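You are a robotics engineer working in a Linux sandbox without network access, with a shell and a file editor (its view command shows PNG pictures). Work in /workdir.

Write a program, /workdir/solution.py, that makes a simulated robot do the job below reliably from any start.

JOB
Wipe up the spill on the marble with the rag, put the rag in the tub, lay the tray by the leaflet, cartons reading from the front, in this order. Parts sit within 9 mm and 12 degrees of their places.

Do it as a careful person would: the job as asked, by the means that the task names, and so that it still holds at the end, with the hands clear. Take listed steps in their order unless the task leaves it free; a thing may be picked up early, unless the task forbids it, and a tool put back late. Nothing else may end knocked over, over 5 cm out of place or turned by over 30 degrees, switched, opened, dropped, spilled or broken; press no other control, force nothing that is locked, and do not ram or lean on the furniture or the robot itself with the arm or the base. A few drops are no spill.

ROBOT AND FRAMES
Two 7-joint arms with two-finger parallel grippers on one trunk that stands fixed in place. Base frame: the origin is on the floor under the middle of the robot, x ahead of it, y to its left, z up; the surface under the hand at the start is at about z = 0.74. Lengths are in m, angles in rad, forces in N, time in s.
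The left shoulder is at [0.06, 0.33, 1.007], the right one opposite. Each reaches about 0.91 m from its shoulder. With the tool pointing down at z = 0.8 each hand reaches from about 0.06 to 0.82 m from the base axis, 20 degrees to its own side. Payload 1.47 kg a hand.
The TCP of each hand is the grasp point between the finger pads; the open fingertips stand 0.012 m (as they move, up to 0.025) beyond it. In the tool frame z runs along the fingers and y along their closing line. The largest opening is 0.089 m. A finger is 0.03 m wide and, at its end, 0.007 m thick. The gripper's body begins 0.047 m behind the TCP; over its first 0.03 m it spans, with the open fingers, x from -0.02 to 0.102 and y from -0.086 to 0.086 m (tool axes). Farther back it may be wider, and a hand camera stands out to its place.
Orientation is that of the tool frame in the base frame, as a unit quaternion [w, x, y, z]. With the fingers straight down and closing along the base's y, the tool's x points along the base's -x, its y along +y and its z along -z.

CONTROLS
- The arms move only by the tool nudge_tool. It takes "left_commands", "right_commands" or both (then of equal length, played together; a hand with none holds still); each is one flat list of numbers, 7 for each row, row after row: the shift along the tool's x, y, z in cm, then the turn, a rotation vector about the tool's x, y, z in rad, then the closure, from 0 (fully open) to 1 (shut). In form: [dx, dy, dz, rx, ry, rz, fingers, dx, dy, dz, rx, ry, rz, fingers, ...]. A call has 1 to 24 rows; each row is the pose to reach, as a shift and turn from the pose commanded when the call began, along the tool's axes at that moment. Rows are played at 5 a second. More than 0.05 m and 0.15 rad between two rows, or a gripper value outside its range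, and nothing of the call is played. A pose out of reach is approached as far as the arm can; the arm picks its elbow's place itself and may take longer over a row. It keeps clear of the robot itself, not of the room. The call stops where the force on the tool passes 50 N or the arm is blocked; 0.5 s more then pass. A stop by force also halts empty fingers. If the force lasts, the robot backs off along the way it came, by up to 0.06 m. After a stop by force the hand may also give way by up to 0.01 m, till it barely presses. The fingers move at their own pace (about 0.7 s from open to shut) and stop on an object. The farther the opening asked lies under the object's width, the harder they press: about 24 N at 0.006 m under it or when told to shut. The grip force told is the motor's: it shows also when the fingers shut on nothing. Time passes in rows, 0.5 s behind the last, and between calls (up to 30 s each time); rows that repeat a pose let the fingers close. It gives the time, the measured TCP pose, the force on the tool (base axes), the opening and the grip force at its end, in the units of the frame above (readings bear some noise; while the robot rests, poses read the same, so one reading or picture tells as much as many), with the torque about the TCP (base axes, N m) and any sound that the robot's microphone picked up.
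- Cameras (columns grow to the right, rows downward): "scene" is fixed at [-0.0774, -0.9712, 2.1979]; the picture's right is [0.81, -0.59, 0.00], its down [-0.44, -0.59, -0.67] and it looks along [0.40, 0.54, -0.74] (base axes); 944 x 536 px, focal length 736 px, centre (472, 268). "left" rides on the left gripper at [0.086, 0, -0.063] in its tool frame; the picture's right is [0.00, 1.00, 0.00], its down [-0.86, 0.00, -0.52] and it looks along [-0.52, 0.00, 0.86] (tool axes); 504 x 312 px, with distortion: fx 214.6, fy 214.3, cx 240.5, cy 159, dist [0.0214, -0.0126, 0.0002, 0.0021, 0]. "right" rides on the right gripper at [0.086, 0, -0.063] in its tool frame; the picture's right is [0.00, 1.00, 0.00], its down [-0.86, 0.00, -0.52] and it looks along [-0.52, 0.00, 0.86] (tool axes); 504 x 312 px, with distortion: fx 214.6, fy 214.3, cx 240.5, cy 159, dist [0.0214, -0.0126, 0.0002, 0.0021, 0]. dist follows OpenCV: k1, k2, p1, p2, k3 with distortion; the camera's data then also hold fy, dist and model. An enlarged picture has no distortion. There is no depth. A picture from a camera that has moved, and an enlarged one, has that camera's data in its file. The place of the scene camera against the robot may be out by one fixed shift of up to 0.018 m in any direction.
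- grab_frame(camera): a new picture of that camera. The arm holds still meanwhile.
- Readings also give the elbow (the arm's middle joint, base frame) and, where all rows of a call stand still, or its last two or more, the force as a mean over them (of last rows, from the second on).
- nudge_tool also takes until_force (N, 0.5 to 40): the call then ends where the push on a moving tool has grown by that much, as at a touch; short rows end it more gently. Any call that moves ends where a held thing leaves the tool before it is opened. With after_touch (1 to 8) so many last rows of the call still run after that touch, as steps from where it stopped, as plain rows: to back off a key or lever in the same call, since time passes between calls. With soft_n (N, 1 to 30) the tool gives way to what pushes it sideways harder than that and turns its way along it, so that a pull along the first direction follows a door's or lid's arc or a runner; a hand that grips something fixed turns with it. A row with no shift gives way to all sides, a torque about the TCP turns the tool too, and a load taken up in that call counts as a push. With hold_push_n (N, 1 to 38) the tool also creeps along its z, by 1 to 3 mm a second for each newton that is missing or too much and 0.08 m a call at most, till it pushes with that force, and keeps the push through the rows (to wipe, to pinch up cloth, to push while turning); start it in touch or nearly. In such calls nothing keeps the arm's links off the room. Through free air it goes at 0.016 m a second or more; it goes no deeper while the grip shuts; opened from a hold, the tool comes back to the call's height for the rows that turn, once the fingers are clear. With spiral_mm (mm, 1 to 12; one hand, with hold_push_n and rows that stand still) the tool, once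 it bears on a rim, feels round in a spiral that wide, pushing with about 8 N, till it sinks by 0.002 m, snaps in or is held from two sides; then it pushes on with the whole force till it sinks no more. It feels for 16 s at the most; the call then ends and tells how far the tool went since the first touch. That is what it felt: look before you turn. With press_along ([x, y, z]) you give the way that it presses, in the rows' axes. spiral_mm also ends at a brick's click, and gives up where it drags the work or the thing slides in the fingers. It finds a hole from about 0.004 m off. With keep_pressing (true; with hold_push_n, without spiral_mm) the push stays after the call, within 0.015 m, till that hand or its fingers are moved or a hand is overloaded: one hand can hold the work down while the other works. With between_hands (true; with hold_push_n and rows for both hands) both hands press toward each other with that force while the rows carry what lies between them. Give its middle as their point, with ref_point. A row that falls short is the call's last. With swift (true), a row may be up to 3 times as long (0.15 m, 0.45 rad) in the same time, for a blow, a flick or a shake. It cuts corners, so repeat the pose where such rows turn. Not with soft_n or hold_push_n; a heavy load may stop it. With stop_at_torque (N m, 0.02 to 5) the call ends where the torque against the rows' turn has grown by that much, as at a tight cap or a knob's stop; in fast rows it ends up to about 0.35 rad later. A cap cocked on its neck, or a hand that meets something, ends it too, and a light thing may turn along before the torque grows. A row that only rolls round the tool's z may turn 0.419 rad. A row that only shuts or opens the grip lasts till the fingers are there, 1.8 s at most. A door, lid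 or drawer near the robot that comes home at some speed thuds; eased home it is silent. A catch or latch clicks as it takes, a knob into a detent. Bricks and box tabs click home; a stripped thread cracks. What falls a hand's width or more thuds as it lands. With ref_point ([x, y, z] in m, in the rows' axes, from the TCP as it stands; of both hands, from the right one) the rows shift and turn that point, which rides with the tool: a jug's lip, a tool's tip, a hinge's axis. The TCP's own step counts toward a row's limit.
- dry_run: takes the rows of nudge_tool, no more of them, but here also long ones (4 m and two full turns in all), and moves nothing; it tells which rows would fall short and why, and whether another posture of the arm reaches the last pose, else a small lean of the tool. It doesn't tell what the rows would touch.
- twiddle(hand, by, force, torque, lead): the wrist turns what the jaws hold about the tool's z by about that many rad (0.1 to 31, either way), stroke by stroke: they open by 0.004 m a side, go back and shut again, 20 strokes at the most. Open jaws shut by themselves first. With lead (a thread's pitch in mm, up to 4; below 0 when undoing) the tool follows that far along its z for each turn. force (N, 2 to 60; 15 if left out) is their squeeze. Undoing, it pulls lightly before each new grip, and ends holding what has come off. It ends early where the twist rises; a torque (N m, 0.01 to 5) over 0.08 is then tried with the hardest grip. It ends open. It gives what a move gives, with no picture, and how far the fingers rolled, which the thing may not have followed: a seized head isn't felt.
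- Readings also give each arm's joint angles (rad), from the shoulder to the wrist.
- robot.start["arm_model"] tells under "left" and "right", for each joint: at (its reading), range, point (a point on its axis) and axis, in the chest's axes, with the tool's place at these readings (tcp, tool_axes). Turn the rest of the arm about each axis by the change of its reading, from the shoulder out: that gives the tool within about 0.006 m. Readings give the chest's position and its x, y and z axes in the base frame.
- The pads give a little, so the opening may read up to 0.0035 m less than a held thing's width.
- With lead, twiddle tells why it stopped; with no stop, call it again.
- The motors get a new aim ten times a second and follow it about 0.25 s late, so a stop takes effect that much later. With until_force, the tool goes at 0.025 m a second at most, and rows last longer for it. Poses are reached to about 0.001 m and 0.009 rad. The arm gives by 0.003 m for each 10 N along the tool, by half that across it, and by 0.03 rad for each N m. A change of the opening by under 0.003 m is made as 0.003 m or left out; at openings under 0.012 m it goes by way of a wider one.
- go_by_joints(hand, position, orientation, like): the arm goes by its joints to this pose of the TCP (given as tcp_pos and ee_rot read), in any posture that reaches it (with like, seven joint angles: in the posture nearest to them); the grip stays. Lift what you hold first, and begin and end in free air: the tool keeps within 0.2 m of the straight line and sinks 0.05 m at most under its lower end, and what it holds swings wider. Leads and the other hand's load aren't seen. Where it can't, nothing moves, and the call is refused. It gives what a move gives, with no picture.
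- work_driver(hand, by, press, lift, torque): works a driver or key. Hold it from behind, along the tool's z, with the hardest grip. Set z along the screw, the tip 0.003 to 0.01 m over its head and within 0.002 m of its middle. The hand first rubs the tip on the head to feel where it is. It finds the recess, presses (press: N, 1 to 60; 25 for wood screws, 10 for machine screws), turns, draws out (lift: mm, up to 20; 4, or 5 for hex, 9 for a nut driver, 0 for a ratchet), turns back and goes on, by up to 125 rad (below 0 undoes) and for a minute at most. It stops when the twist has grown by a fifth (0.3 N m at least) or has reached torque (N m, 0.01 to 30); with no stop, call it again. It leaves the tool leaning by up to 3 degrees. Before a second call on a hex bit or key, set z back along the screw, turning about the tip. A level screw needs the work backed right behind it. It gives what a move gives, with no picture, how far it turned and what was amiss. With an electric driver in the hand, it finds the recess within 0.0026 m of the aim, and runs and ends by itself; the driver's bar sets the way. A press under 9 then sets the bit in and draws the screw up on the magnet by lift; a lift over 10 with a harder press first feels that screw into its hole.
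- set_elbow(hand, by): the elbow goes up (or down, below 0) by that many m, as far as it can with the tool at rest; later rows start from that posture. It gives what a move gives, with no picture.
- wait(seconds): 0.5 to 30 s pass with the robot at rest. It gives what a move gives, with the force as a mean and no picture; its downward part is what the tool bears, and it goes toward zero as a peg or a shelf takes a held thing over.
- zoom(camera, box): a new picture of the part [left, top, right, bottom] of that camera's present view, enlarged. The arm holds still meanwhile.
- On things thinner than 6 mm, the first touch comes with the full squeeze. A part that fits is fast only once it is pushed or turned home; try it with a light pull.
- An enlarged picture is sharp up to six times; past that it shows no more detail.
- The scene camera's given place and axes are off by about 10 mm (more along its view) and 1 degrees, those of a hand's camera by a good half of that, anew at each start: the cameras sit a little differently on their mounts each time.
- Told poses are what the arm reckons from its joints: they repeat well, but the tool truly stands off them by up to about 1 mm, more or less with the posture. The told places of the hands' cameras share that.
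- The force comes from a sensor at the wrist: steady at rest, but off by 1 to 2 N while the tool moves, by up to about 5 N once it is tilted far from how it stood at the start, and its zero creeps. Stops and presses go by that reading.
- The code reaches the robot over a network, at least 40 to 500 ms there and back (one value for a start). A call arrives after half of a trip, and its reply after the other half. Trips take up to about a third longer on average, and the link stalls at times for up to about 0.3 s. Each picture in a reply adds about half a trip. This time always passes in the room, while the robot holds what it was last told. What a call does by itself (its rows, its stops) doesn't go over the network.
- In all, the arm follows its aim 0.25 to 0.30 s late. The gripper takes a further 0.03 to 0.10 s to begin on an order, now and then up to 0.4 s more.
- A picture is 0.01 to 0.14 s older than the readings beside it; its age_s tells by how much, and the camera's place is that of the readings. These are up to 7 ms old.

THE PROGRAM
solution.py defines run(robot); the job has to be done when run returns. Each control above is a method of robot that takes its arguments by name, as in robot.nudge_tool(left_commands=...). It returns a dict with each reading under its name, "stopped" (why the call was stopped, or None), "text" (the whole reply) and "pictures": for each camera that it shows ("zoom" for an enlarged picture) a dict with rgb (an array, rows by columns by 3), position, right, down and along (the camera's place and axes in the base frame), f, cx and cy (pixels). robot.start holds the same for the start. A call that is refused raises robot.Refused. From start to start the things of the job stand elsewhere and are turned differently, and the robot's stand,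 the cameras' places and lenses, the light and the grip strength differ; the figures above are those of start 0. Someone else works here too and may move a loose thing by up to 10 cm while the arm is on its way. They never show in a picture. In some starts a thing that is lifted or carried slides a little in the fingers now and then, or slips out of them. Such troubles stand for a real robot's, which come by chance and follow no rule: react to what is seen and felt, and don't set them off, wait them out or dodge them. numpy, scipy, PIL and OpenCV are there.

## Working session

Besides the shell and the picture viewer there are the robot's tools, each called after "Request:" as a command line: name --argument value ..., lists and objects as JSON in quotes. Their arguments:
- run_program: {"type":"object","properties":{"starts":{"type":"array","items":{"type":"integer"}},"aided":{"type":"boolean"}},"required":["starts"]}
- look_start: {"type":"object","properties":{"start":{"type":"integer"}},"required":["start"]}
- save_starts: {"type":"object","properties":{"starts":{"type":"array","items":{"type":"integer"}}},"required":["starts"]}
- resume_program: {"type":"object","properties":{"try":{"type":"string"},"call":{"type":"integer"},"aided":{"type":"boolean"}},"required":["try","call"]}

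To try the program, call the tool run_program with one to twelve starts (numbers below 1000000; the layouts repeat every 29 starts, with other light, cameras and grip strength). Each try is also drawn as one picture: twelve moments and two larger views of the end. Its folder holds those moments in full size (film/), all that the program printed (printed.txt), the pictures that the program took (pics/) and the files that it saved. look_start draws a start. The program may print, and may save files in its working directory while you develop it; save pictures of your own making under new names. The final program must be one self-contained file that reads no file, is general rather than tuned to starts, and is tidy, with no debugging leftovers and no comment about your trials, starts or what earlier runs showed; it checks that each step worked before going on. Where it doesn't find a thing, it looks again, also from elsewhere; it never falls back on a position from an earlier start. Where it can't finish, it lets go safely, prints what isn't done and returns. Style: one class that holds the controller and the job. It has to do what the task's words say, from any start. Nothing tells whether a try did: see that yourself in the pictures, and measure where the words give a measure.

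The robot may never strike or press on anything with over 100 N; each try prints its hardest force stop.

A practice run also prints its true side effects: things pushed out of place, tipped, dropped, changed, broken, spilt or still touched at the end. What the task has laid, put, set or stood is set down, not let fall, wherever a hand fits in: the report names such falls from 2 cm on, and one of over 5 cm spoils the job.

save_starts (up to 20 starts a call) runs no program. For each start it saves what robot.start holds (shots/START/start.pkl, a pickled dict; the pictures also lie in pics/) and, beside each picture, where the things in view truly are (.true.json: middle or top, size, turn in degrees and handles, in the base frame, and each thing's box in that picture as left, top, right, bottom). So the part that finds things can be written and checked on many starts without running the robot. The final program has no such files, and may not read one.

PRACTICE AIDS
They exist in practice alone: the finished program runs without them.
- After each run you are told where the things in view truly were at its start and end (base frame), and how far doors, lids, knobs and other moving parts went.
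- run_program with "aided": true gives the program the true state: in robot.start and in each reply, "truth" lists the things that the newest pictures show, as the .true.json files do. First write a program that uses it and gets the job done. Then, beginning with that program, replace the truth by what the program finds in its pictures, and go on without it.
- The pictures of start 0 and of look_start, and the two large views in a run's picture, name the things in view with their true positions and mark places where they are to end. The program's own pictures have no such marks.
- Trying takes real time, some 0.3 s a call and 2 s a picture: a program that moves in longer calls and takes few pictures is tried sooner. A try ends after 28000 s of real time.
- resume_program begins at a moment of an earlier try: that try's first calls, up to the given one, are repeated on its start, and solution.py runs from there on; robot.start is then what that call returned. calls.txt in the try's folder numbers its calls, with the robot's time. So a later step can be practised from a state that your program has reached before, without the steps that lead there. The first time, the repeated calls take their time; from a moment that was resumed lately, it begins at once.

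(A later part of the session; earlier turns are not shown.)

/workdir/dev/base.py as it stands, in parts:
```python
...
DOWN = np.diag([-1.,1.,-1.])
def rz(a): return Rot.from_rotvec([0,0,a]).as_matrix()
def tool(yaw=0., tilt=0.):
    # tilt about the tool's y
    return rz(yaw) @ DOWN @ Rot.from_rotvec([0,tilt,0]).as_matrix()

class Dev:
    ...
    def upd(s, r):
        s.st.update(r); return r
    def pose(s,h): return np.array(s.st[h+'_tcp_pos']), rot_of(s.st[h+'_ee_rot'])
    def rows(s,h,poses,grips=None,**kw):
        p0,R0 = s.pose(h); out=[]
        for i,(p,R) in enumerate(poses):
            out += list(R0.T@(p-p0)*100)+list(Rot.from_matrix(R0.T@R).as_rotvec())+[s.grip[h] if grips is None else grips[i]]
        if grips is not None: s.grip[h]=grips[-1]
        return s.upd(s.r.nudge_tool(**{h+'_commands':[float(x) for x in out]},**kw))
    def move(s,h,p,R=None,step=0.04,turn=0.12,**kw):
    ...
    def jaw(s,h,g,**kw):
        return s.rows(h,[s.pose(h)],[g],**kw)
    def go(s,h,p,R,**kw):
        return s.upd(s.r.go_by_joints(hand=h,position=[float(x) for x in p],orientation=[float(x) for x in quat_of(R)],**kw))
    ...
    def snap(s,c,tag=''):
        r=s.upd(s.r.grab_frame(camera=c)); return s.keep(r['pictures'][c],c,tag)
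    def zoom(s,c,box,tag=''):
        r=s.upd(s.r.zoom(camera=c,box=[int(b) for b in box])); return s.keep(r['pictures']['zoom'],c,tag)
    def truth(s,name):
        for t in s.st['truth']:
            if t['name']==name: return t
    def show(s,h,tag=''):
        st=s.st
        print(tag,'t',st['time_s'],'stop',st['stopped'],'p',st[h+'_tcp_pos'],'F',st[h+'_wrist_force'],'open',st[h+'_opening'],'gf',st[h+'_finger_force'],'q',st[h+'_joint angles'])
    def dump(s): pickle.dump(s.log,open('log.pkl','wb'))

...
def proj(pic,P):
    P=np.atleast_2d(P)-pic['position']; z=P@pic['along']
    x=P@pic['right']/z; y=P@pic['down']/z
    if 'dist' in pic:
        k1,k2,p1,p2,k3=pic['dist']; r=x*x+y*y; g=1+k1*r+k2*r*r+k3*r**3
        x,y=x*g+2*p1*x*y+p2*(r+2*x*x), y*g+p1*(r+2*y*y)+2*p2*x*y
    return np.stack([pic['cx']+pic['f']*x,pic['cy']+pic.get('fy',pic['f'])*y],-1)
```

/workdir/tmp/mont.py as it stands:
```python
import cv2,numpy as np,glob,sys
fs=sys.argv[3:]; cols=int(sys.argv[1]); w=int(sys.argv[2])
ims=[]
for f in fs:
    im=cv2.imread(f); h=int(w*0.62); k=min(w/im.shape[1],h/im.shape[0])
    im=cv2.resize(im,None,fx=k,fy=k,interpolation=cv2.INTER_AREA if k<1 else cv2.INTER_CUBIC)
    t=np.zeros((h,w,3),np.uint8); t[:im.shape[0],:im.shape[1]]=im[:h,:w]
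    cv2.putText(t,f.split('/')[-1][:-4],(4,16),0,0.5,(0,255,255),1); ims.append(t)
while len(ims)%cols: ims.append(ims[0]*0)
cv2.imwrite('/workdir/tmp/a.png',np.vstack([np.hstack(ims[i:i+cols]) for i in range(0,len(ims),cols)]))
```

View /workdir/tmp/a.png

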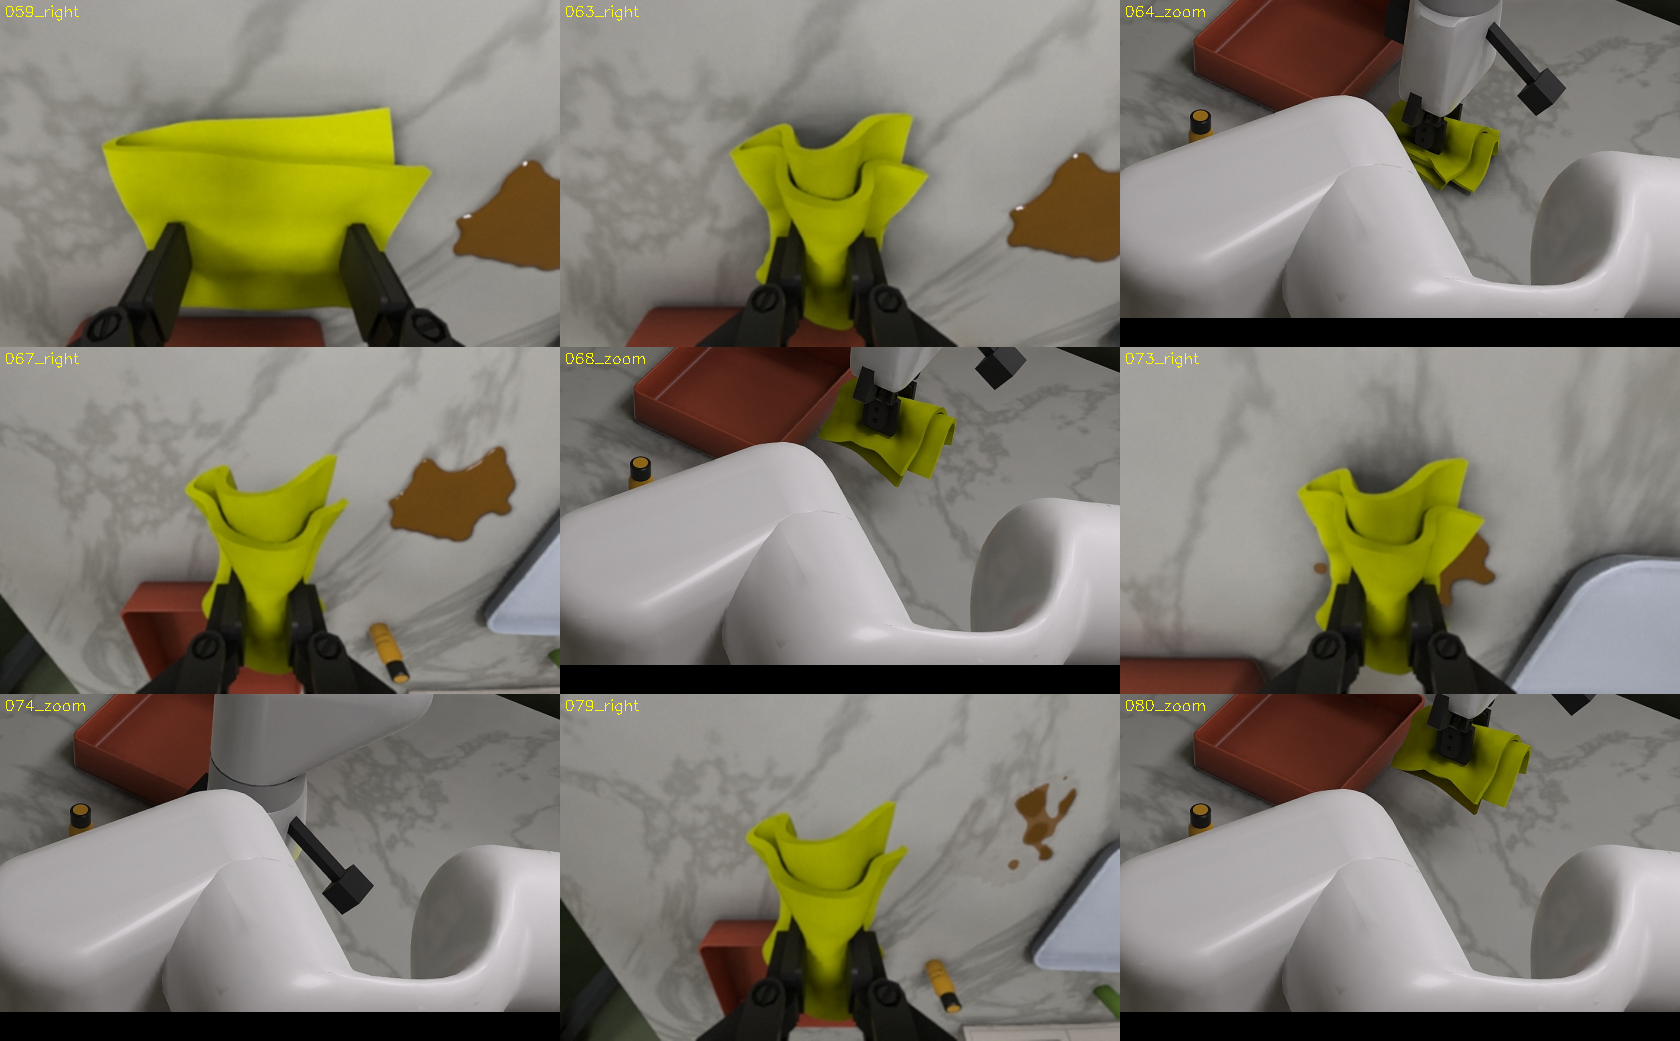

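```bash
cd /workdir; cat runs/007_start10/calls.txt | tail -3; cat > dev/e4.py <<'EOF'
import time
def run(robot):
    d=Dev(robot); h='right'; d.grip[h]=1
    S=np.array([0.55,-0.158,0.74]); R=tool(0)
    def look():
        d.move(h,[d.pose(h)[0][0],d.pose(h)[0][1],0.86],step=0.03)
        d.move(h,[S[0],S[1]-0.12,0.88],R,step=0.03)
        p=d.snap(h); u,v=proj(p,S)[0]
        d.zoom(h,[u-80,v-50,u+80,v+50])
    look()
    for it in range(2):
        t0=time.time()
        d.move(h,[S[0]-0.025,S[1]+0.04,0.86],step=0.03)
        d.move(h,[S[0]-0.025,S[1]+0.04,0.79],step=0.02)
        d.move(h,[S[0]-0.025,S[1]+0.04,0.75],step=0.004,until_force=4); d.show(h,'touch')
        z=d.pose(h)[0][2]
        pts=[]
        for k,x in enumerate((-0.025,0,0.025)):
            ys=np.linspace(0.04,-0.04,8)[::(-1)**k]
            pts+=[(np.array([S[0]+x,S[1]+y,z]),R) for y in ys]
        r=d.rows(h,pts,hold_push_n=8); d.show(h,'wiped'); print('real',time.time()-t0)
        look()
    t0=time.time()
    d.move(h,[0.728,-0.35,0.88]); d.show(h); d.snap(h)
    d.move(h,[0.728,-0.35,0.80],step=0.02)
    d.move(h,[0.728,-0.35,0.75],step=0.004,until_force=3); d.show(h,'touch'); d.snap(h)
    d.jaw(h,0.3); d.snap(h)
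    d.move(h,[0.728,-0.35,0.90],step=0.02); d.snap(h); print(d.truth('rag'));print('real',time.time()-t0)
    d.dump()
EOF
cat dev/base.py dev/e4.py > solution.py
```

```text
63 85.7 s nudge_tool
64 85.8 s grab_frame
65 86.0 s zoom
```

Request:
resume_program --try "007_start10" --call 65 --aided true

```text
start 10: the program ran to its end; ended at 126 s after 29 calls; force stops 0; side effects: none; picture: runs/008_start10/film.png
truly, at the start (base frame, m): rag middle [0.558, -0.302, 0.751], its own corners [[0.521, -0.237, 0.743], [0.513, -0.254, 0.745], [0.494, -0.254, 0.743], [0.511, -0.241, 0.758]], 30% lying open; tub top [0.728, -0.35, 0.744], turned -90.0 degrees; guest tray middle [0.636, 0.084, 0.748], turned -94.0 degrees; dental kit carton middle [0.508, 0.436, 0.749], turned -87.0 degrees; comb carton middle [0.582, 0.44, 0.749], turned -103.0 degrees; soap carton middle [0.782, 0.463, 0.749], turned -37.0 degrees; shower cap carton middle [0.674, 0.328, 0.749], turned -71.0 degrees; sewing kit carton middle [0.755, 0.379, 0.749], turned -101.0 degrees; shampoo bottle middle [0.781, 0.086, 0.769], turned 101.0 degrees; conditioner bottle middle [0.753, 0.266, 0.769], turned -77.0 degrees; bath gel bottle middle [0.729, -0.167, 0.769], turned -38.0 degrees
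truly, at the end (base frame, m): rag middle [0.729, -0.355, 0.763], its own corners [[0.696, -0.331, 0.747], [0.686, -0.317, 0.747], [0.665, -0.317, 0.748], [0.683, -0.302, 0.756]], 24% lying open; tub top [0.728, -0.35, 0.744], turned -90.0 degrees; guest tray middle [0.636, 0.084, 0.748], turned -94.0 degrees; dental kit carton middle [0.508, 0.436, 0.749], turned -87.0 degrees; comb carton middle [0.582, 0.44, 0.749], turned -103.0 degrees; soap carton middle [0.782, 0.463, 0.749], turned -37.0 degrees; shower cap carton middle [0.674, 0.328, 0.749], turned -71.0 degrees; sewing kit carton middle [0.755, 0.379, 0.749], turned -101.0 degrees; shampoo bottle middle [0.781, 0.086, 0.769], turned 101.0 degrees; conditioner bottle middle [0.753, 0.266, 0.769], turned -77.0 degrees; bath gel bottle middle [0.729, -0.167, 0.769], turned -38.0 degrees; tub middle [0.728, -0.35, 0.76], turned -90.0 degrees
touch t 93.3 stop stopped in row 5 (right hand): the force on the tool changed by as much as was asked; the commanded pose now lies on the row's line, as far along as the tool got p [0.5252, -0.1175, 0.7822] F [-0.2, -0.2, 2.6] open 0.0183 gf 24.9 q [2.621, -0.742, -2.108, 2.019, -0.843, 0.887, -2.152]
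wiped t 98.8 stop None p [0.576, -0.1957, 0.7791] F [-0.1, 2.4, 8.2] open 0.0183 gf 25.4 q [2.468, -0.846, -2.082, 1.92, -0.913, 0.96, -2.309]
real 63.94420146942139
touch t 107.2 stop stopped in row 4 (right hand): the force on the tool changed by as much as was asked; the commanded pose now lies on the row's line, as far along as the tool got p [0.5258, -0.1176, 0.7824] F [-0.3, 0.0, 2.9] open 0.0183 gf 25.2 q [2.59, -0.784, -2.061, 2.012, -0.895, 0.922, -2.126]
wiped t 112.6 stop None p [0.5754, -0.1954, 0.7794] F [0.2, 2.2, 7.1] open 0.0183 gf 25.6 q [2.442, -0.876, -2.044, 1.922, -0.956, 0.981, -2.286]
real 52.95804309844971
 t 118.0 stop None p [0.7287, -0.3495, 0.8801] F [-0.2, -0.2, 0.2] open 0.0183 gf 25.0 q [2.578, -1.056, -2.075, 1.094, -0.881, 1.422, -2.803]
touch t 122.5 stop stopped in row 6 (right hand): the force on the tool changed by as much as was asked; the commanded pose now lies on the row's line, as far along as the tool got p [0.7291, -0.3513, 0.7863] F [-0.4, 0.1, 1.8] open 0.0183 gf 25.4 q [2.566, -1.164, -2.147, 1.178, -0.944, 1.253, -2.766]
{'name': 'rag', 'centre': [0.729, -0.355, 0.763], 'corners': [[0.674, -0.401, 0.754], [0.772, -0.407, 0.754], [0.781, -0.306, 0.754], [0.665, -0.317, 0.748]], 'top_z': 0.789, 'own_corners': [[0.696, -0.331, 0.747], [0.686, -0.317, 0.747], [0.665, -0.317, 0.748], [0.683, -0.302, 0.756]], 'lies_open': 0.24}
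real 32.740837812423706
```

```bash
cd /workdir; python3 tmp/mont.py 3 560 $(ls runs/008_start10/pics/*.png | tail -10 | sed -n '2p;3p;4p;5p;6p;7p;8p;9p;10p')
```

```text
(no output)
```

View /workdir/tmp/a.png

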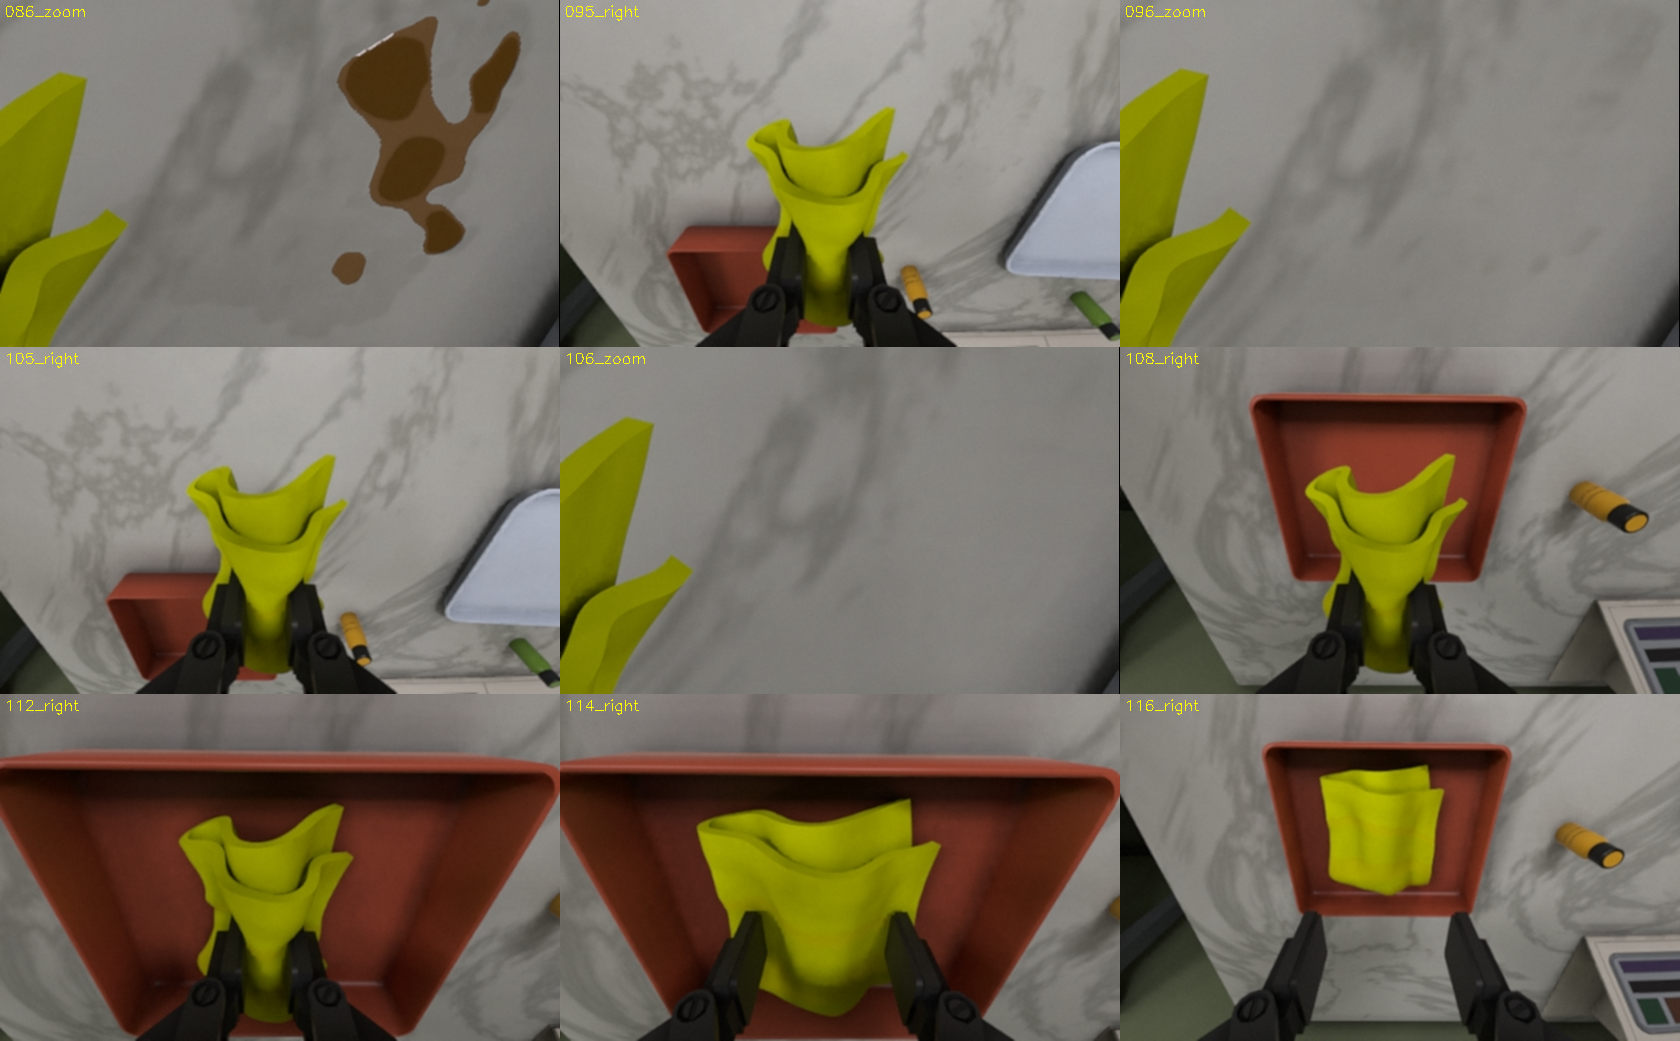

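```bash
cd /workdir; cat > dev/e5.py <<'EOF'
import time
def run(robot):
    d=Dev(robot); h='left'
    d.move('right',[0.35,-0.35,1.05])
    d.move('left',[0.70,0.03,0.90],tool(0,-0.45)); p=d.snap('left','leaf')
    d.zoom('left',[150,130,290,220],'leaf')
    t=d.truth('guest tray'); c=np.array(t['centre']); a=np.radians(t['yaw'])
    ey=np.array([-np.sin(a),np.cos(a),0])
    g=c-ey*0.084; R=tool(a+np.pi)
    d.move(h,[g[0],g[1],0.88],R); d.show(h)
    d.grip[h]=0.6
    d.move(h,[g[0],g[1],0.80],R)
    d.move(h,[g[0],g[1],0.770],R,step=0.01); d.show(h); d.snap(h)
    d.jaw(h,1); d.show(h,'shut'); d.snap(h); print(d.truth('guest tray'))
    d.move(h,[g[0]-0.12,g[1],0.770],R,step=0.01); d.show(h,'dragged'); d.snap('scene');print(d.truth('guest tray'))
    c=c-[0.12,0,0]; g=g-[0.12,0,0]; g[2]=0.770
    ps=[(c+rz(b)@(g-c),rz(b)@R) for b in np.linspace(0,1.0,21)[1:]]
    d.rows(h,ps); d.show(h,'turned'); d.snap('scene'); print(d.truth('guest tray'))
    p,R=d.pose(h)
    d.move(h,p+[0,0,0.03],R,step=0.005); d.upd(robot.wait(seconds=0.5)); d.show(h,'lifted'); d.snap('scene'); print(d.truth('guest tray'), d.st['left_torque'])
    d.move(h,p,R,step=0.005); d.jaw(h,0.6); d.move(h,p+[0,0,0.1]); d.snap('scene'); print(d.truth('guest tray'))
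    d.dump()
EOF
cat dev/base.py dev/e5.py > solution.py
```

```text
(no output)
```

Request:
run_program --starts '[3]' --aided true

```text
start 3: the program ran to its end; ended at 34 s after 21 calls; force stops 0; side effects: none; picture: runs/009_start3/film.png
truly, at the start (base frame, m): rag middle [0.558, -0.302, 0.751], its own corners [[0.521, -0.237, 0.743], [0.513, -0.254, 0.745], [0.494, -0.254, 0.743], [0.511, -0.241, 0.758]], 30% lying open; tub top [0.728, -0.35, 0.744], turned -90.0 degrees; guest tray middle [0.597, 0.093, 0.748], turned -83.0 degrees; dental kit carton middle [0.471, 0.381, 0.749], turned -59.0 degrees; comb carton middle [0.579, 0.367, 0.749], turned -98.0 degrees; soap carton middle [0.731, 0.482, 0.749], turned -115.0 degrees; shower cap carton middle [0.655, 0.3, 0.749], turned -109.0 degrees; sewing kit carton middle [0.683, 0.403, 0.749], turned -86.0 degrees; shampoo bottle middle [0.647, -0.139, 0.769], turned 106.0 degrees; conditioner bottle middle [0.696, -0.135, 0.769], turned -108.0 degrees; bath gel bottle middle [0.816, -0.188, 0.769], turned 80.0 degrees
truly, at the end (base frame, m): rag middle [0.558, -0.302, 0.751], its own corners [[0.521, -0.237, 0.743], [0.513, -0.254, 0.745], [0.494, -0.254, 0.743], [0.511, -0.241, 0.758]], 30% lying open; tub top [0.728, -0.35, 0.744], turned -90.0 degrees; guest tray middle [0.477, 0.094, 0.748], turned -26.0 degrees; dental kit carton middle [0.471, 0.381, 0.749], turned -59.0 degrees; soap carton middle [0.731, 0.482, 0.749], turned -115.0 degrees; shower cap carton middle [0.655, 0.3, 0.749], turned -109.0 degrees; sewing kit carton middle [0.683, 0.403, 0.749], turned -86.0 degrees; shampoo bottle middle [0.647, -0.139, 0.769], turned 106.0 degrees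; conditioner bottle middle [0.696, -0.135, 0.769], turned -108.0 degrees; bath gel bottle middle [0.816, -0.188, 0.769], turned 80.0 degrees
 t 9.4 stop None p [0.5138, 0.0837, 0.8799] F [0.1, 0.0, -0.4] open 0.0888 gf 0.0 q [0.956, 0.278, -0.492, 1.991, 0.169, 0.906, -1.073]
 t 12.8 stop None p [0.5134, 0.0834, 0.77] F [0.0, 0.3, 0.2] open 0.0357 gf 0.0 q [0.908, 0.497, -0.422, 2.044, 0.325, 0.667, -1.178]
shut t 15.3 stop None p [0.5134, 0.0832, 0.7704] F [-0.1, -0.4, 0.7] open 0.0076 gf 25.9 q [0.913, 0.494, -0.424, 2.051, 0.321, 0.658, -1.176]
{'name': 'guest tray', 'centre': [0.598, 0.093, 0.748], 'size': [0.284, 0.178, 0.016], 'yaw': -83.0, 'tilt': 0, 'foot_top_z': [0.74, 0.756]}
dragged t 18.9 stop None p [0.3934, 0.0825, 0.77] F [1.0, 0.1, 3.3] open 0.0076 gf 26.2 q [1.094, 0.225, -0.435, 2.45, 0.192, 0.49, -0.948]
{'name': 'guest tray', 'centre': [0.478, 0.093, 0.748], 'size': [0.284, 0.178, 0.016], 'yaw': -83.0, 'tilt': 0, 'foot_top_z': [0.74, 0.756]}
turned t 24.2 stop None p [0.4404, 0.0171, 0.77] F [-0.1, -0.5, 3.8] open 0.0076 gf 25.7 q [1.236, 0.464, -0.552, 2.136, 0.396, 0.646, -0.044]
{'name': 'guest tray', 'centre': [0.478, 0.094, 0.748], 'size': [0.284, 0.178, 0.016], 'yaw': -26.0, 'tilt': 0, 'foot_top_z': [0.74, 0.756]}
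lifted t 28.0 stop None p [0.4409, 0.018, 0.7992] F [-0.5, 0.0, 0.5] open 0.0055 gf 24.9 q [1.285, 0.405, -0.614, 2.129, 0.351, 0.716, -0.009]
{'name': 'guest tray', 'centre': [0.477, 0.093, 0.762], 'size': [0.284, 0.178, 0.016], 'yaw': -26.0, 'tilt': 10, 'foot_top_z': [0.738, 0.785]} [0.17, -0.3, 0.06]
{'name': 'guest tray', 'centre': [0.477, 0.094, 0.748], 'size': [0.284, 0.178, 0.016], 'yaw': -26.0, 'tilt': 0, 'foot_top_z': [0.74, 0.756]}
```

```bash
cd /workdir; ls runs/009_start3/pics; python3 tmp/mont.py 2 700 $(ls runs/009_start3/pics/*.png | grep -v 000_ | head -4)
```

```text
000_left.json
000_left.png
000_right.json
000_right.png
000_scene.json
000_scene.png
003_left.json
003_left.png
005_zoom.json
005_zoom.png
010_left.json
010_left.png
012_left.json
012_left.png
015_scene.json
015_scene.png
018_scene.json
018_scene.png
021_scene.json
021_scene.png
026_scene.json
026_scene.png
```

View /workdir/tmp/a.png

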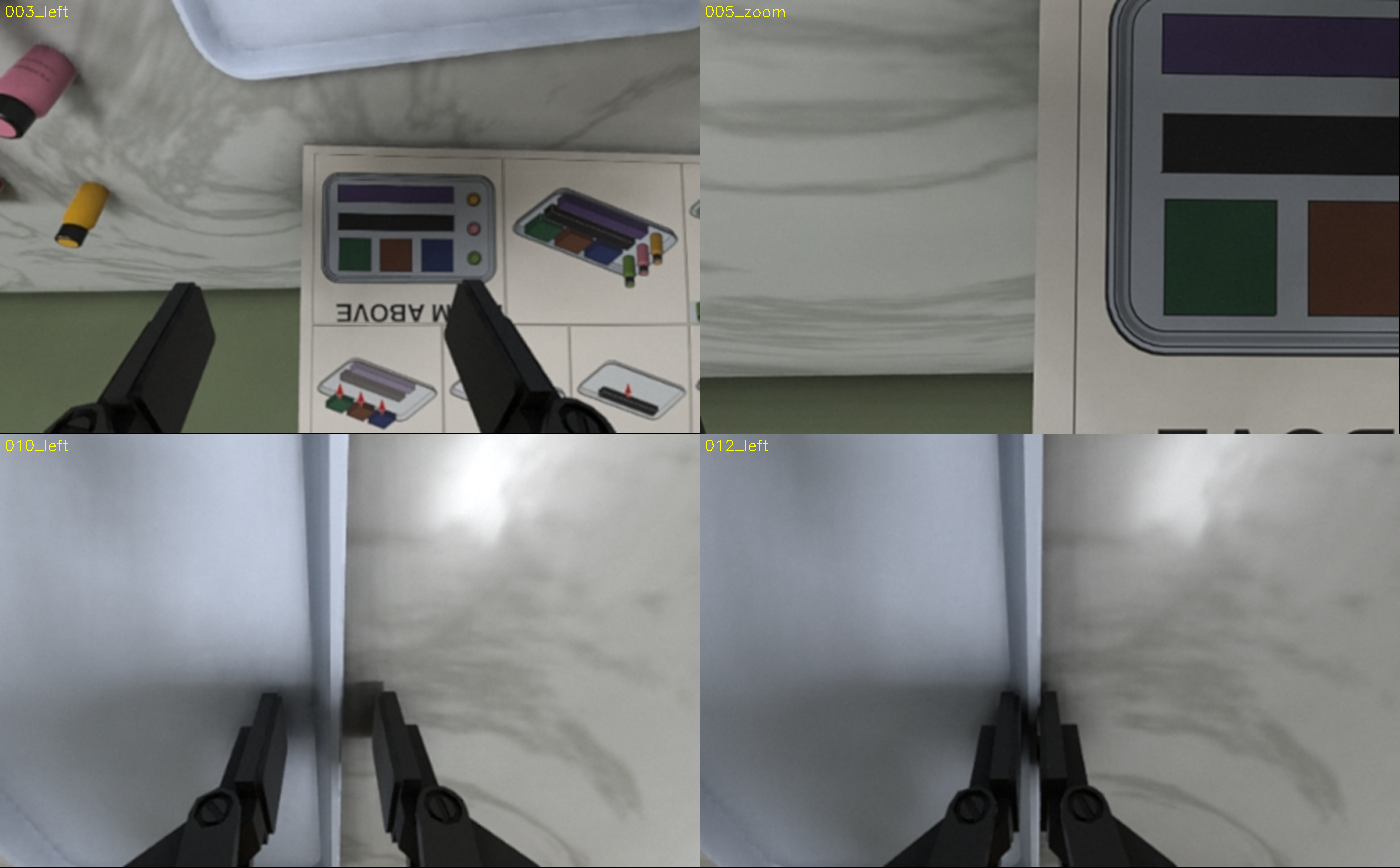

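```bash
cd /workdir
cat > dev/e6.py <<'EOF'
import time
CAM=np.array([0.086,0,-0.063])
def fk(model,chest,q):
    R=np.eye(3); t=np.zeros(3)
    for at,pt,ax,a in zip(model['at'],model['point'],model['axis'],q):
        r=Rot.from_rotvec(np.array(ax)/np.linalg.norm(ax)*(a-at)).as_matrix(); pt=np.array(pt)
        t=t+R@(pt-r@pt); R=R@r
    return chest+R@model['tcp']+t, R@np.array(model['tool_axes']).T
def like(d,h,p,R,yaw):
    from scipy.optimize import least_squares
    m=d.r.start['arm_model'][h]; chest=np.array(d.st['chest position']); sg=1 if h=='left' else -1
    az=np.arctan2(p[1]-0.33*sg,p[0]-0.06); psi=(yaw-az)%(2*np.pi)
    q0=np.array([-sg*az,0.3,0,1.6,0,1.1,sg*(psi-np.pi)])
    def f(q):
        a,b=fk(m,chest,q); return np.r_[a-p,0.3*Rot.from_matrix(b@R.T).as_rotvec(),0.02*q[2]]
    s=least_squares(f,q0); return s.x,s.cost
def run(robot):
    d=Dev(robot); t0=time.time()
    for h,y in (('left',0.33),('right',-0.25)):
        for k,(C,yaw,lean) in enumerate((([0.62,y,1.2],np.pi,0.45),([0.55,y,1.05],np.pi/2,0.3),([0.55,y,1.05],1.5*np.pi,0.3))):
            R=tool(yaw,lean); p=np.array(C)-R@CAM
            q,c=like(d,h,p,R,yaw)
            try: d.go(h,p,R,like=[float(x) for x in q])
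            except robot.Refused as e: print('refused',e)
            print(h,k,d.st['time_s'],np.round(q,2),d.st[h+'_joint angles'], '%.0f'%(time.time()-t0))
            d.snap(h,'survey%d'%k)
        R=tool(np.pi); p=np.array([0.35,0.45*np.sign(y),1.05]); q,c=like(d,h,p,R,np.pi)
        if h=='left': d.go(h,p,R,like=[float(x) for x in q])
    d.dump()
EOF
cat dev/base.py dev/e6.py > solution.py
```

```text
(no output)
```

Request:
run_program --starts '[30,41,52,63]' --aided true

```text
start 30: the program ran to its end; ended at 35 s after 13 calls; force stops 0; side effects: none; picture: runs/010_start30/film.png
truly, at the start (base frame, m): rag middle [0.558, -0.202, 0.751], its own corners [[0.521, -0.138, 0.743], [0.513, -0.154, 0.745], [0.494, -0.155, 0.743], [0.511, -0.142, 0.758]], 30% lying open; tub top [0.728, -0.25, 0.744], turned -90.0 degrees; guest tray middle [0.618, 0.202, 0.748], turned -87.0 degrees; dental kit carton middle [0.44, 0.47, 0.749], turned -119.0 degrees; comb carton middle [0.572, 0.535, 0.749], turned -62.0 degrees; soap carton middle [0.755, 0.558, 0.749], turned 164.0 degrees; shower cap carton middle [0.674, 0.414, 0.749], turned -93.0 degrees; sewing kit carton middle [0.758, 0.433, 0.749], turned -111.0 degrees; shampoo bottle middle [0.77, 0.229, 0.769], turned 53.0 degrees; conditioner bottle middle [0.756, 0.037, 0.769], turned 91.0 degrees; bath gel bottle middle [0.723, -0.004, 0.769], turned 18.0 degrees; leaflet middle [0.919, 0.188, 0.873], turned -90.0 degrees
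truly, at the end (base frame, m): rag middle [0.558, -0.202, 0.751], its own corners [[0.521, -0.138, 0.743], [0.513, -0.154, 0.745], [0.494, -0.155, 0.743], [0.511, -0.142, 0.758]], 30% lying open; tub top [0.728, -0.25, 0.744], turned -90.0 degrees; guest tray middle [0.618, 0.202, 0.748], turned -87.0 degrees; dental kit carton middle [0.44, 0.47, 0.749], turned -119.0 degrees; comb carton middle [0.572, 0.535, 0.749], turned -62.0 degrees; soap carton middle [0.755, 0.558, 0.749], turned 164.0 degrees; shower cap carton middle [0.674, 0.414, 0.749], turned -93.0 degrees; sewing kit carton middle [0.758, 0.433, 0.749], turned -111.0 degrees; shampoo bottle middle [0.77, 0.229, 0.769], turned 53.0 degrees; bath gel bottle middle [0.723, -0.004, 0.769], turned 18.0 degrees; tub middle [0.728, -0.25, 0.76], turned -90.0 degrees
left 0 4.2 [ 0.   -0.23 -0.    2.05 -0.    0.87  0.  ] [-0.01, -0.232, 0.01, 2.053, 0.002, 0.873, -0.003] 2
left 1 8.3 [-0.26  0.14 -0.    1.89  0.31  1.21 -1.95] [-0.265, 0.134, 0.01, 1.892, 0.307, 1.208, -1.948] 5
left 2 14.6 [ 0.26  0.14  0.    1.89 -0.31  1.21  1.95] [0.255, 0.138, 0.002, 1.89, -0.312, 1.21, 1.95] 9
right 0 23.4 [ 0.18 -0.21  0.    2.03 -0.1   0.88  0.23] [0.176, -0.209, 0.003, 2.028, -0.094, 0.881, 0.223] 15
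right 1 27.4 [ 0.4   0.22 -0.    1.77 -0.29  1.28  2.08] [0.419, 0.223, -0.017, 1.77, -0.283, 1.278, 2.075] 18
right 2 33.6 [-0.09  0.09  0.    1.96  0.33  1.14 -1.81] [-0.129, 0.086, 0.04, 1.962, 0.321, 1.14, -1.801] 21

start 41: the program ran to its end; ended at 29 s after 13 calls; force stops 0; side effects: none; picture: runs/010_start41/film.png
truly, at the start (base frame, m): rag middle [0.558, -0.252, 0.751], its own corners [[0.521, -0.187, 0.743], [0.513, -0.204, 0.745], [0.494, -0.204, 0.743], [0.511, -0.191, 0.758]], 30% lying open; tub top [0.728, -0.3, 0.744], turned -90.0 degrees; guest tray middle [0.636, 0.206, 0.748], turned 171.0 degrees; dental kit carton middle [0.478, 0.437, 0.749], turned -66.0 degrees; comb carton middle [0.572, 0.442, 0.749], turned -91.0 degrees; soap carton middle [0.737, 0.56, 0.749], turned 28.0 degrees; shower cap carton middle [0.644, 0.378, 0.749], turned -91.0 degrees; sewing kit carton middle [0.777, 0.418, 0.749], turned -87.0 degrees; shampoo bottle middle [0.824, -0.13, 0.769], turned -137.0 degrees; conditioner bottle middle [0.511, -0.074, 0.769], turned -86.0 degrees; bath gel bottle middle [0.655, -0.037, 0.769], turned 26.0 degrees; tub middle [0.728, -0.3, 0.76], turned -90.0 degrees
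truly, at the end (base frame, m): rag middle [0.558, -0.252, 0.751], its own corners [[0.521, -0.187, 0.743], [0.513, -0.204, 0.745], [0.494, -0.204, 0.743], [0.511, -0.191, 0.758]], 30% lying open; tub top [0.728, -0.3, 0.744], turned -90.0 degrees; guest tray middle [0.636, 0.206, 0.748], turned 171.0 degrees; dental kit carton middle [0.478, 0.437, 0.749], turned -66.0 degrees; comb carton middle [0.572, 0.442, 0.749], turned -91.0 degrees; soap carton middle [0.737, 0.56, 0.749], turned 28.0 degrees; shower cap carton middle [0.644, 0.378, 0.749], turned -91.0 degrees; sewing kit carton middle [0.777, 0.418, 0.749], turned -87.0 degrees; shampoo bottle middle [0.824, -0.13, 0.769], turned -137.0 degrees; bath gel bottle middle [0.655, -0.037, 0.769], turned 26.0 degrees; tub middle [0.728, -0.3, 0.76], turned -90.0 degrees
left 0 3.8 [ 0.   -0.23  0.    2.05 -0.    0.87  0.  ] [0.017, -0.232, -0.016, 2.053, -0.005, 0.874, 0.002] 2
left 1 7.0 [-0.26  0.14 -0.    1.89  0.31  1.21 -1.95] [-0.258, 0.136, 0.003, 1.892, 0.309, 1.208, -1.951] 5
left 2 12.4 [ 0.26  0.14 -0.    1.89 -0.31  1.21  1.95] [0.257, 0.136, -0.002, 1.892, -0.309, 1.208, 1.946] 8
right 0 19.9 [ 0.18 -0.21  0.    2.03 -0.1   0.88  0.23] [0.195, -0.211, -0.01, 2.03, -0.105, 0.88, 0.232] 13
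right 1 23.0 [ 0.4   0.22  0.    1.77 -0.29  1.28  2.08] [0.41, 0.223, -0.003, 1.77, -0.288, 1.278, 2.082] 15
right 2 28.4 [-0.09  0.09 -0.    1.96  0.33  1.14 -1.81] [-0.143, 0.087, 0.049, 1.962, 0.326, 1.141, -1.806] 19

start 52: the program ran to its end; ended at 33 s after 13 calls; force stops 0; side effects: none; picture: runs/010_start52/film.png
truly, at the start (base frame, m): rag middle [0.558, -0.302, 0.751], its own corners [[0.521, -0.237, 0.743], [0.513, -0.254, 0.745], [0.494, -0.254, 0.743], [0.511, -0.241, 0.758]], 30% lying open; tub top [0.728, -0.35, 0.744], turned -90.0 degrees; guest tray middle [0.57, 0.121, 0.748], turned -88.0 degrees; dental kit carton middle [0.428, 0.407, 0.749], turned -111.0 degrees; comb carton middle [0.541, 0.424, 0.749], turned -89.0 degrees; soap carton middle [0.775, 0.485, 0.749], turned -77.0 degrees; shower cap carton middle [0.714, 0.201, 0.749], turned -77.0 degrees; sewing kit carton middle [0.675, 0.404, 0.749], turned -137.0 degrees; shampoo bottle middle [0.583, -0.133, 0.769], turned -122.0 degrees; conditioner bottle middle [0.792, 0.222, 0.769], turned -8.0 degrees; bath gel bottle middle [0.791, -0.207, 0.769], turned 95.0 degrees; tub middle [0.728, -0.35, 0.76], turned -90.0 degrees
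truly, at the end (base frame, m): rag middle [0.558, -0.302, 0.751], its own corners [[0.521, -0.237, 0.743], [0.513, -0.254, 0.745], [0.494, -0.254, 0.743], [0.511, -0.241, 0.758]], 30% lying open; tub top [0.728, -0.35, 0.744], turned -90.0 degrees; guest tray middle [0.57, 0.121, 0.748], turned -88.0 degrees; dental kit carton middle [0.428, 0.407, 0.749], turned -111.0 degrees; comb carton middle [0.541, 0.424, 0.749], turned -89.0 degrees; soap carton middle [0.775, 0.485, 0.749], turned -77.0 degrees; shower cap carton middle [0.714, 0.201, 0.749], turned -77.0 degrees; sewing kit carton middle [0.675, 0.404, 0.749], turned -137.0 degrees; shampoo bottle middle [0.583, -0.133, 0.769], turned -122.0 degrees; conditioner bottle middle [0.792, 0.222, 0.769], turned -8.0 degrees; bath gel bottle middle [0.791, -0.207, 0.769], turned 95.0 degrees; tub middle [0.728, -0.35, 0.76], turned -90.0 degrees
left 0 3.7 [-0.   -0.23  0.    2.05  0.    0.87 -0.  ] [0.056, -0.236, -0.049, 2.056, -0.023, 0.869, 0.016] 2
left 1 7.4 [-0.26  0.14 -0.    1.89  0.31  1.21 -1.95] [-0.244, 0.136, -0.01, 1.89, 0.312, 1.21, -1.951] 5
left 2 13.3 [ 0.26  0.14  0.    1.89 -0.31  1.21  1.95] [0.274, 0.138, -0.019, 1.892, -0.311, 1.206, 1.955] 9
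right 0 21.8 [ 0.18 -0.21 -0.    2.03 -0.1   0.88  0.23] [0.173, -0.209, 0.01, 2.028, -0.101, 0.881, 0.232] 14
right 1 26.2 [ 0.4   0.23  0.    1.77 -0.29  1.28  2.08] [0.4, 0.227, 0.005, 1.77, -0.288, 1.279, 2.077] 17
right 2 32.9 [-0.09  0.09 -0.    1.96  0.33  1.14 -1.81] [-0.154, 0.089, 0.059, 1.96, 0.328, 1.141, -1.805] 21

start 63: the program ran to its end; ended at 28 s after 13 calls; force stops 0; side effects: none; picture: runs/010_start63/film.png
truly, at the start (base frame, m): rag middle [0.558, -0.302, 0.751], its own corners [[0.521, -0.237, 0.743], [0.513, -0.254, 0.745], [0.494, -0.254, 0.743], [0.511, -0.241, 0.758]], 30% lying open; tub top [0.735, -0.243, 0.744], turned 78.0 degrees; guest tray middle [0.605, 0.102, 0.748], turned -84.0 degrees; dental kit carton middle [0.439, 0.4, 0.749], turned -88.0 degrees; comb carton middle [0.558, 0.422, 0.749], turned -93.0 degrees; soap carton middle [0.761, 0.494, 0.749], turned -100.0 degrees; shower cap carton middle [0.639, 0.304, 0.749], turned -75.0 degrees; sewing kit carton middle [0.752, 0.334, 0.749], turned -56.0 degrees; shampoo bottle middle [0.74, 0.02, 0.769], turned -125.0 degrees; conditioner bottle middle [0.585, -0.13, 0.769], turned -108.0 degrees; bath gel bottle middle [0.793, 0.111, 0.769], turned 26.0 degrees; tub middle [0.735, -0.243, 0.76], turned 78.0 degrees
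truly, at the end (base frame, m): rag middle [0.558, -0.302, 0.751], its own corners [[0.521, -0.237, 0.743], [0.513, -0.254, 0.745], [0.494, -0.254, 0.743], [0.511, -0.241, 0.758]], 30% lying open; tub top [0.735, -0.243, 0.744], turned 78.0 degrees; guest tray middle [0.605, 0.102, 0.748], turned -84.0 degrees; dental kit carton middle [0.439, 0.4, 0.749], turned -88.0 degrees; comb carton middle [0.558, 0.422, 0.749], turned -93.0 degrees; soap carton middle [0.761, 0.494, 0.749], turned -100.0 degrees; shower cap carton middle [0.639, 0.304, 0.749], turned -75.0 degrees; sewing kit carton middle [0.752, 0.334, 0.749], turned -56.0 degrees; shampoo bottle middle [0.74, 0.02, 0.769], turned -125.0 degrees; conditioner bottle middle [0.585, -0.13, 0.769], turned -108.0 degrees; bath gel bottle middle [0.793, 0.111, 0.769], turned 26.0 degrees; tub middle [0.735, -0.243, 0.76], turned 78.0 degrees
left 0 3.7 [ 0.   -0.23 -0.    2.05 -0.    0.87  0.  ] [0.01, -0.234, -0.01, 2.053, 0.003, 0.873, -0.003] 2
left 1 7.0 [-0.26  0.14  0.    1.89  0.31  1.21 -1.95] [-0.26, 0.138, 0.002, 1.888, 0.314, 1.211, -1.955] 5
left 2 12.4 [ 0.26  0.14  0.    1.89 -0.31  1.21  1.95] [0.26, 0.14, -0.003, 1.887, -0.311, 1.213, 1.95] 8
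right 0 19.9 [ 0.18 -0.21 -0.    2.03 -0.1   0.88  0.23] [0.188, -0.209, -0.003, 2.03, -0.106, 0.881, 0.234] 13
right 1 22.9 [ 0.4   0.22  0.    1.77 -0.29  1.28  2.08] [0.407, 0.229, -0.002, 1.765, -0.288, 1.286, 2.077] 16
right 2 28.3 [-0.09  0.09 -0.    1.96  0.33  1.14 -1.81] [-0.143, 0.089, 0.052, 1.96, 0.319, 1.14, -1.803] 19
```

```bash
cd /workdir; python3 tmp/mont.py 4 470 $(for s in 30 41 52 63; do ls runs/010_start$s/pics/*.png | grep -v 000_ | sed -n '1p;2p;4p;6p'; done)
```

```text
(no output)
```

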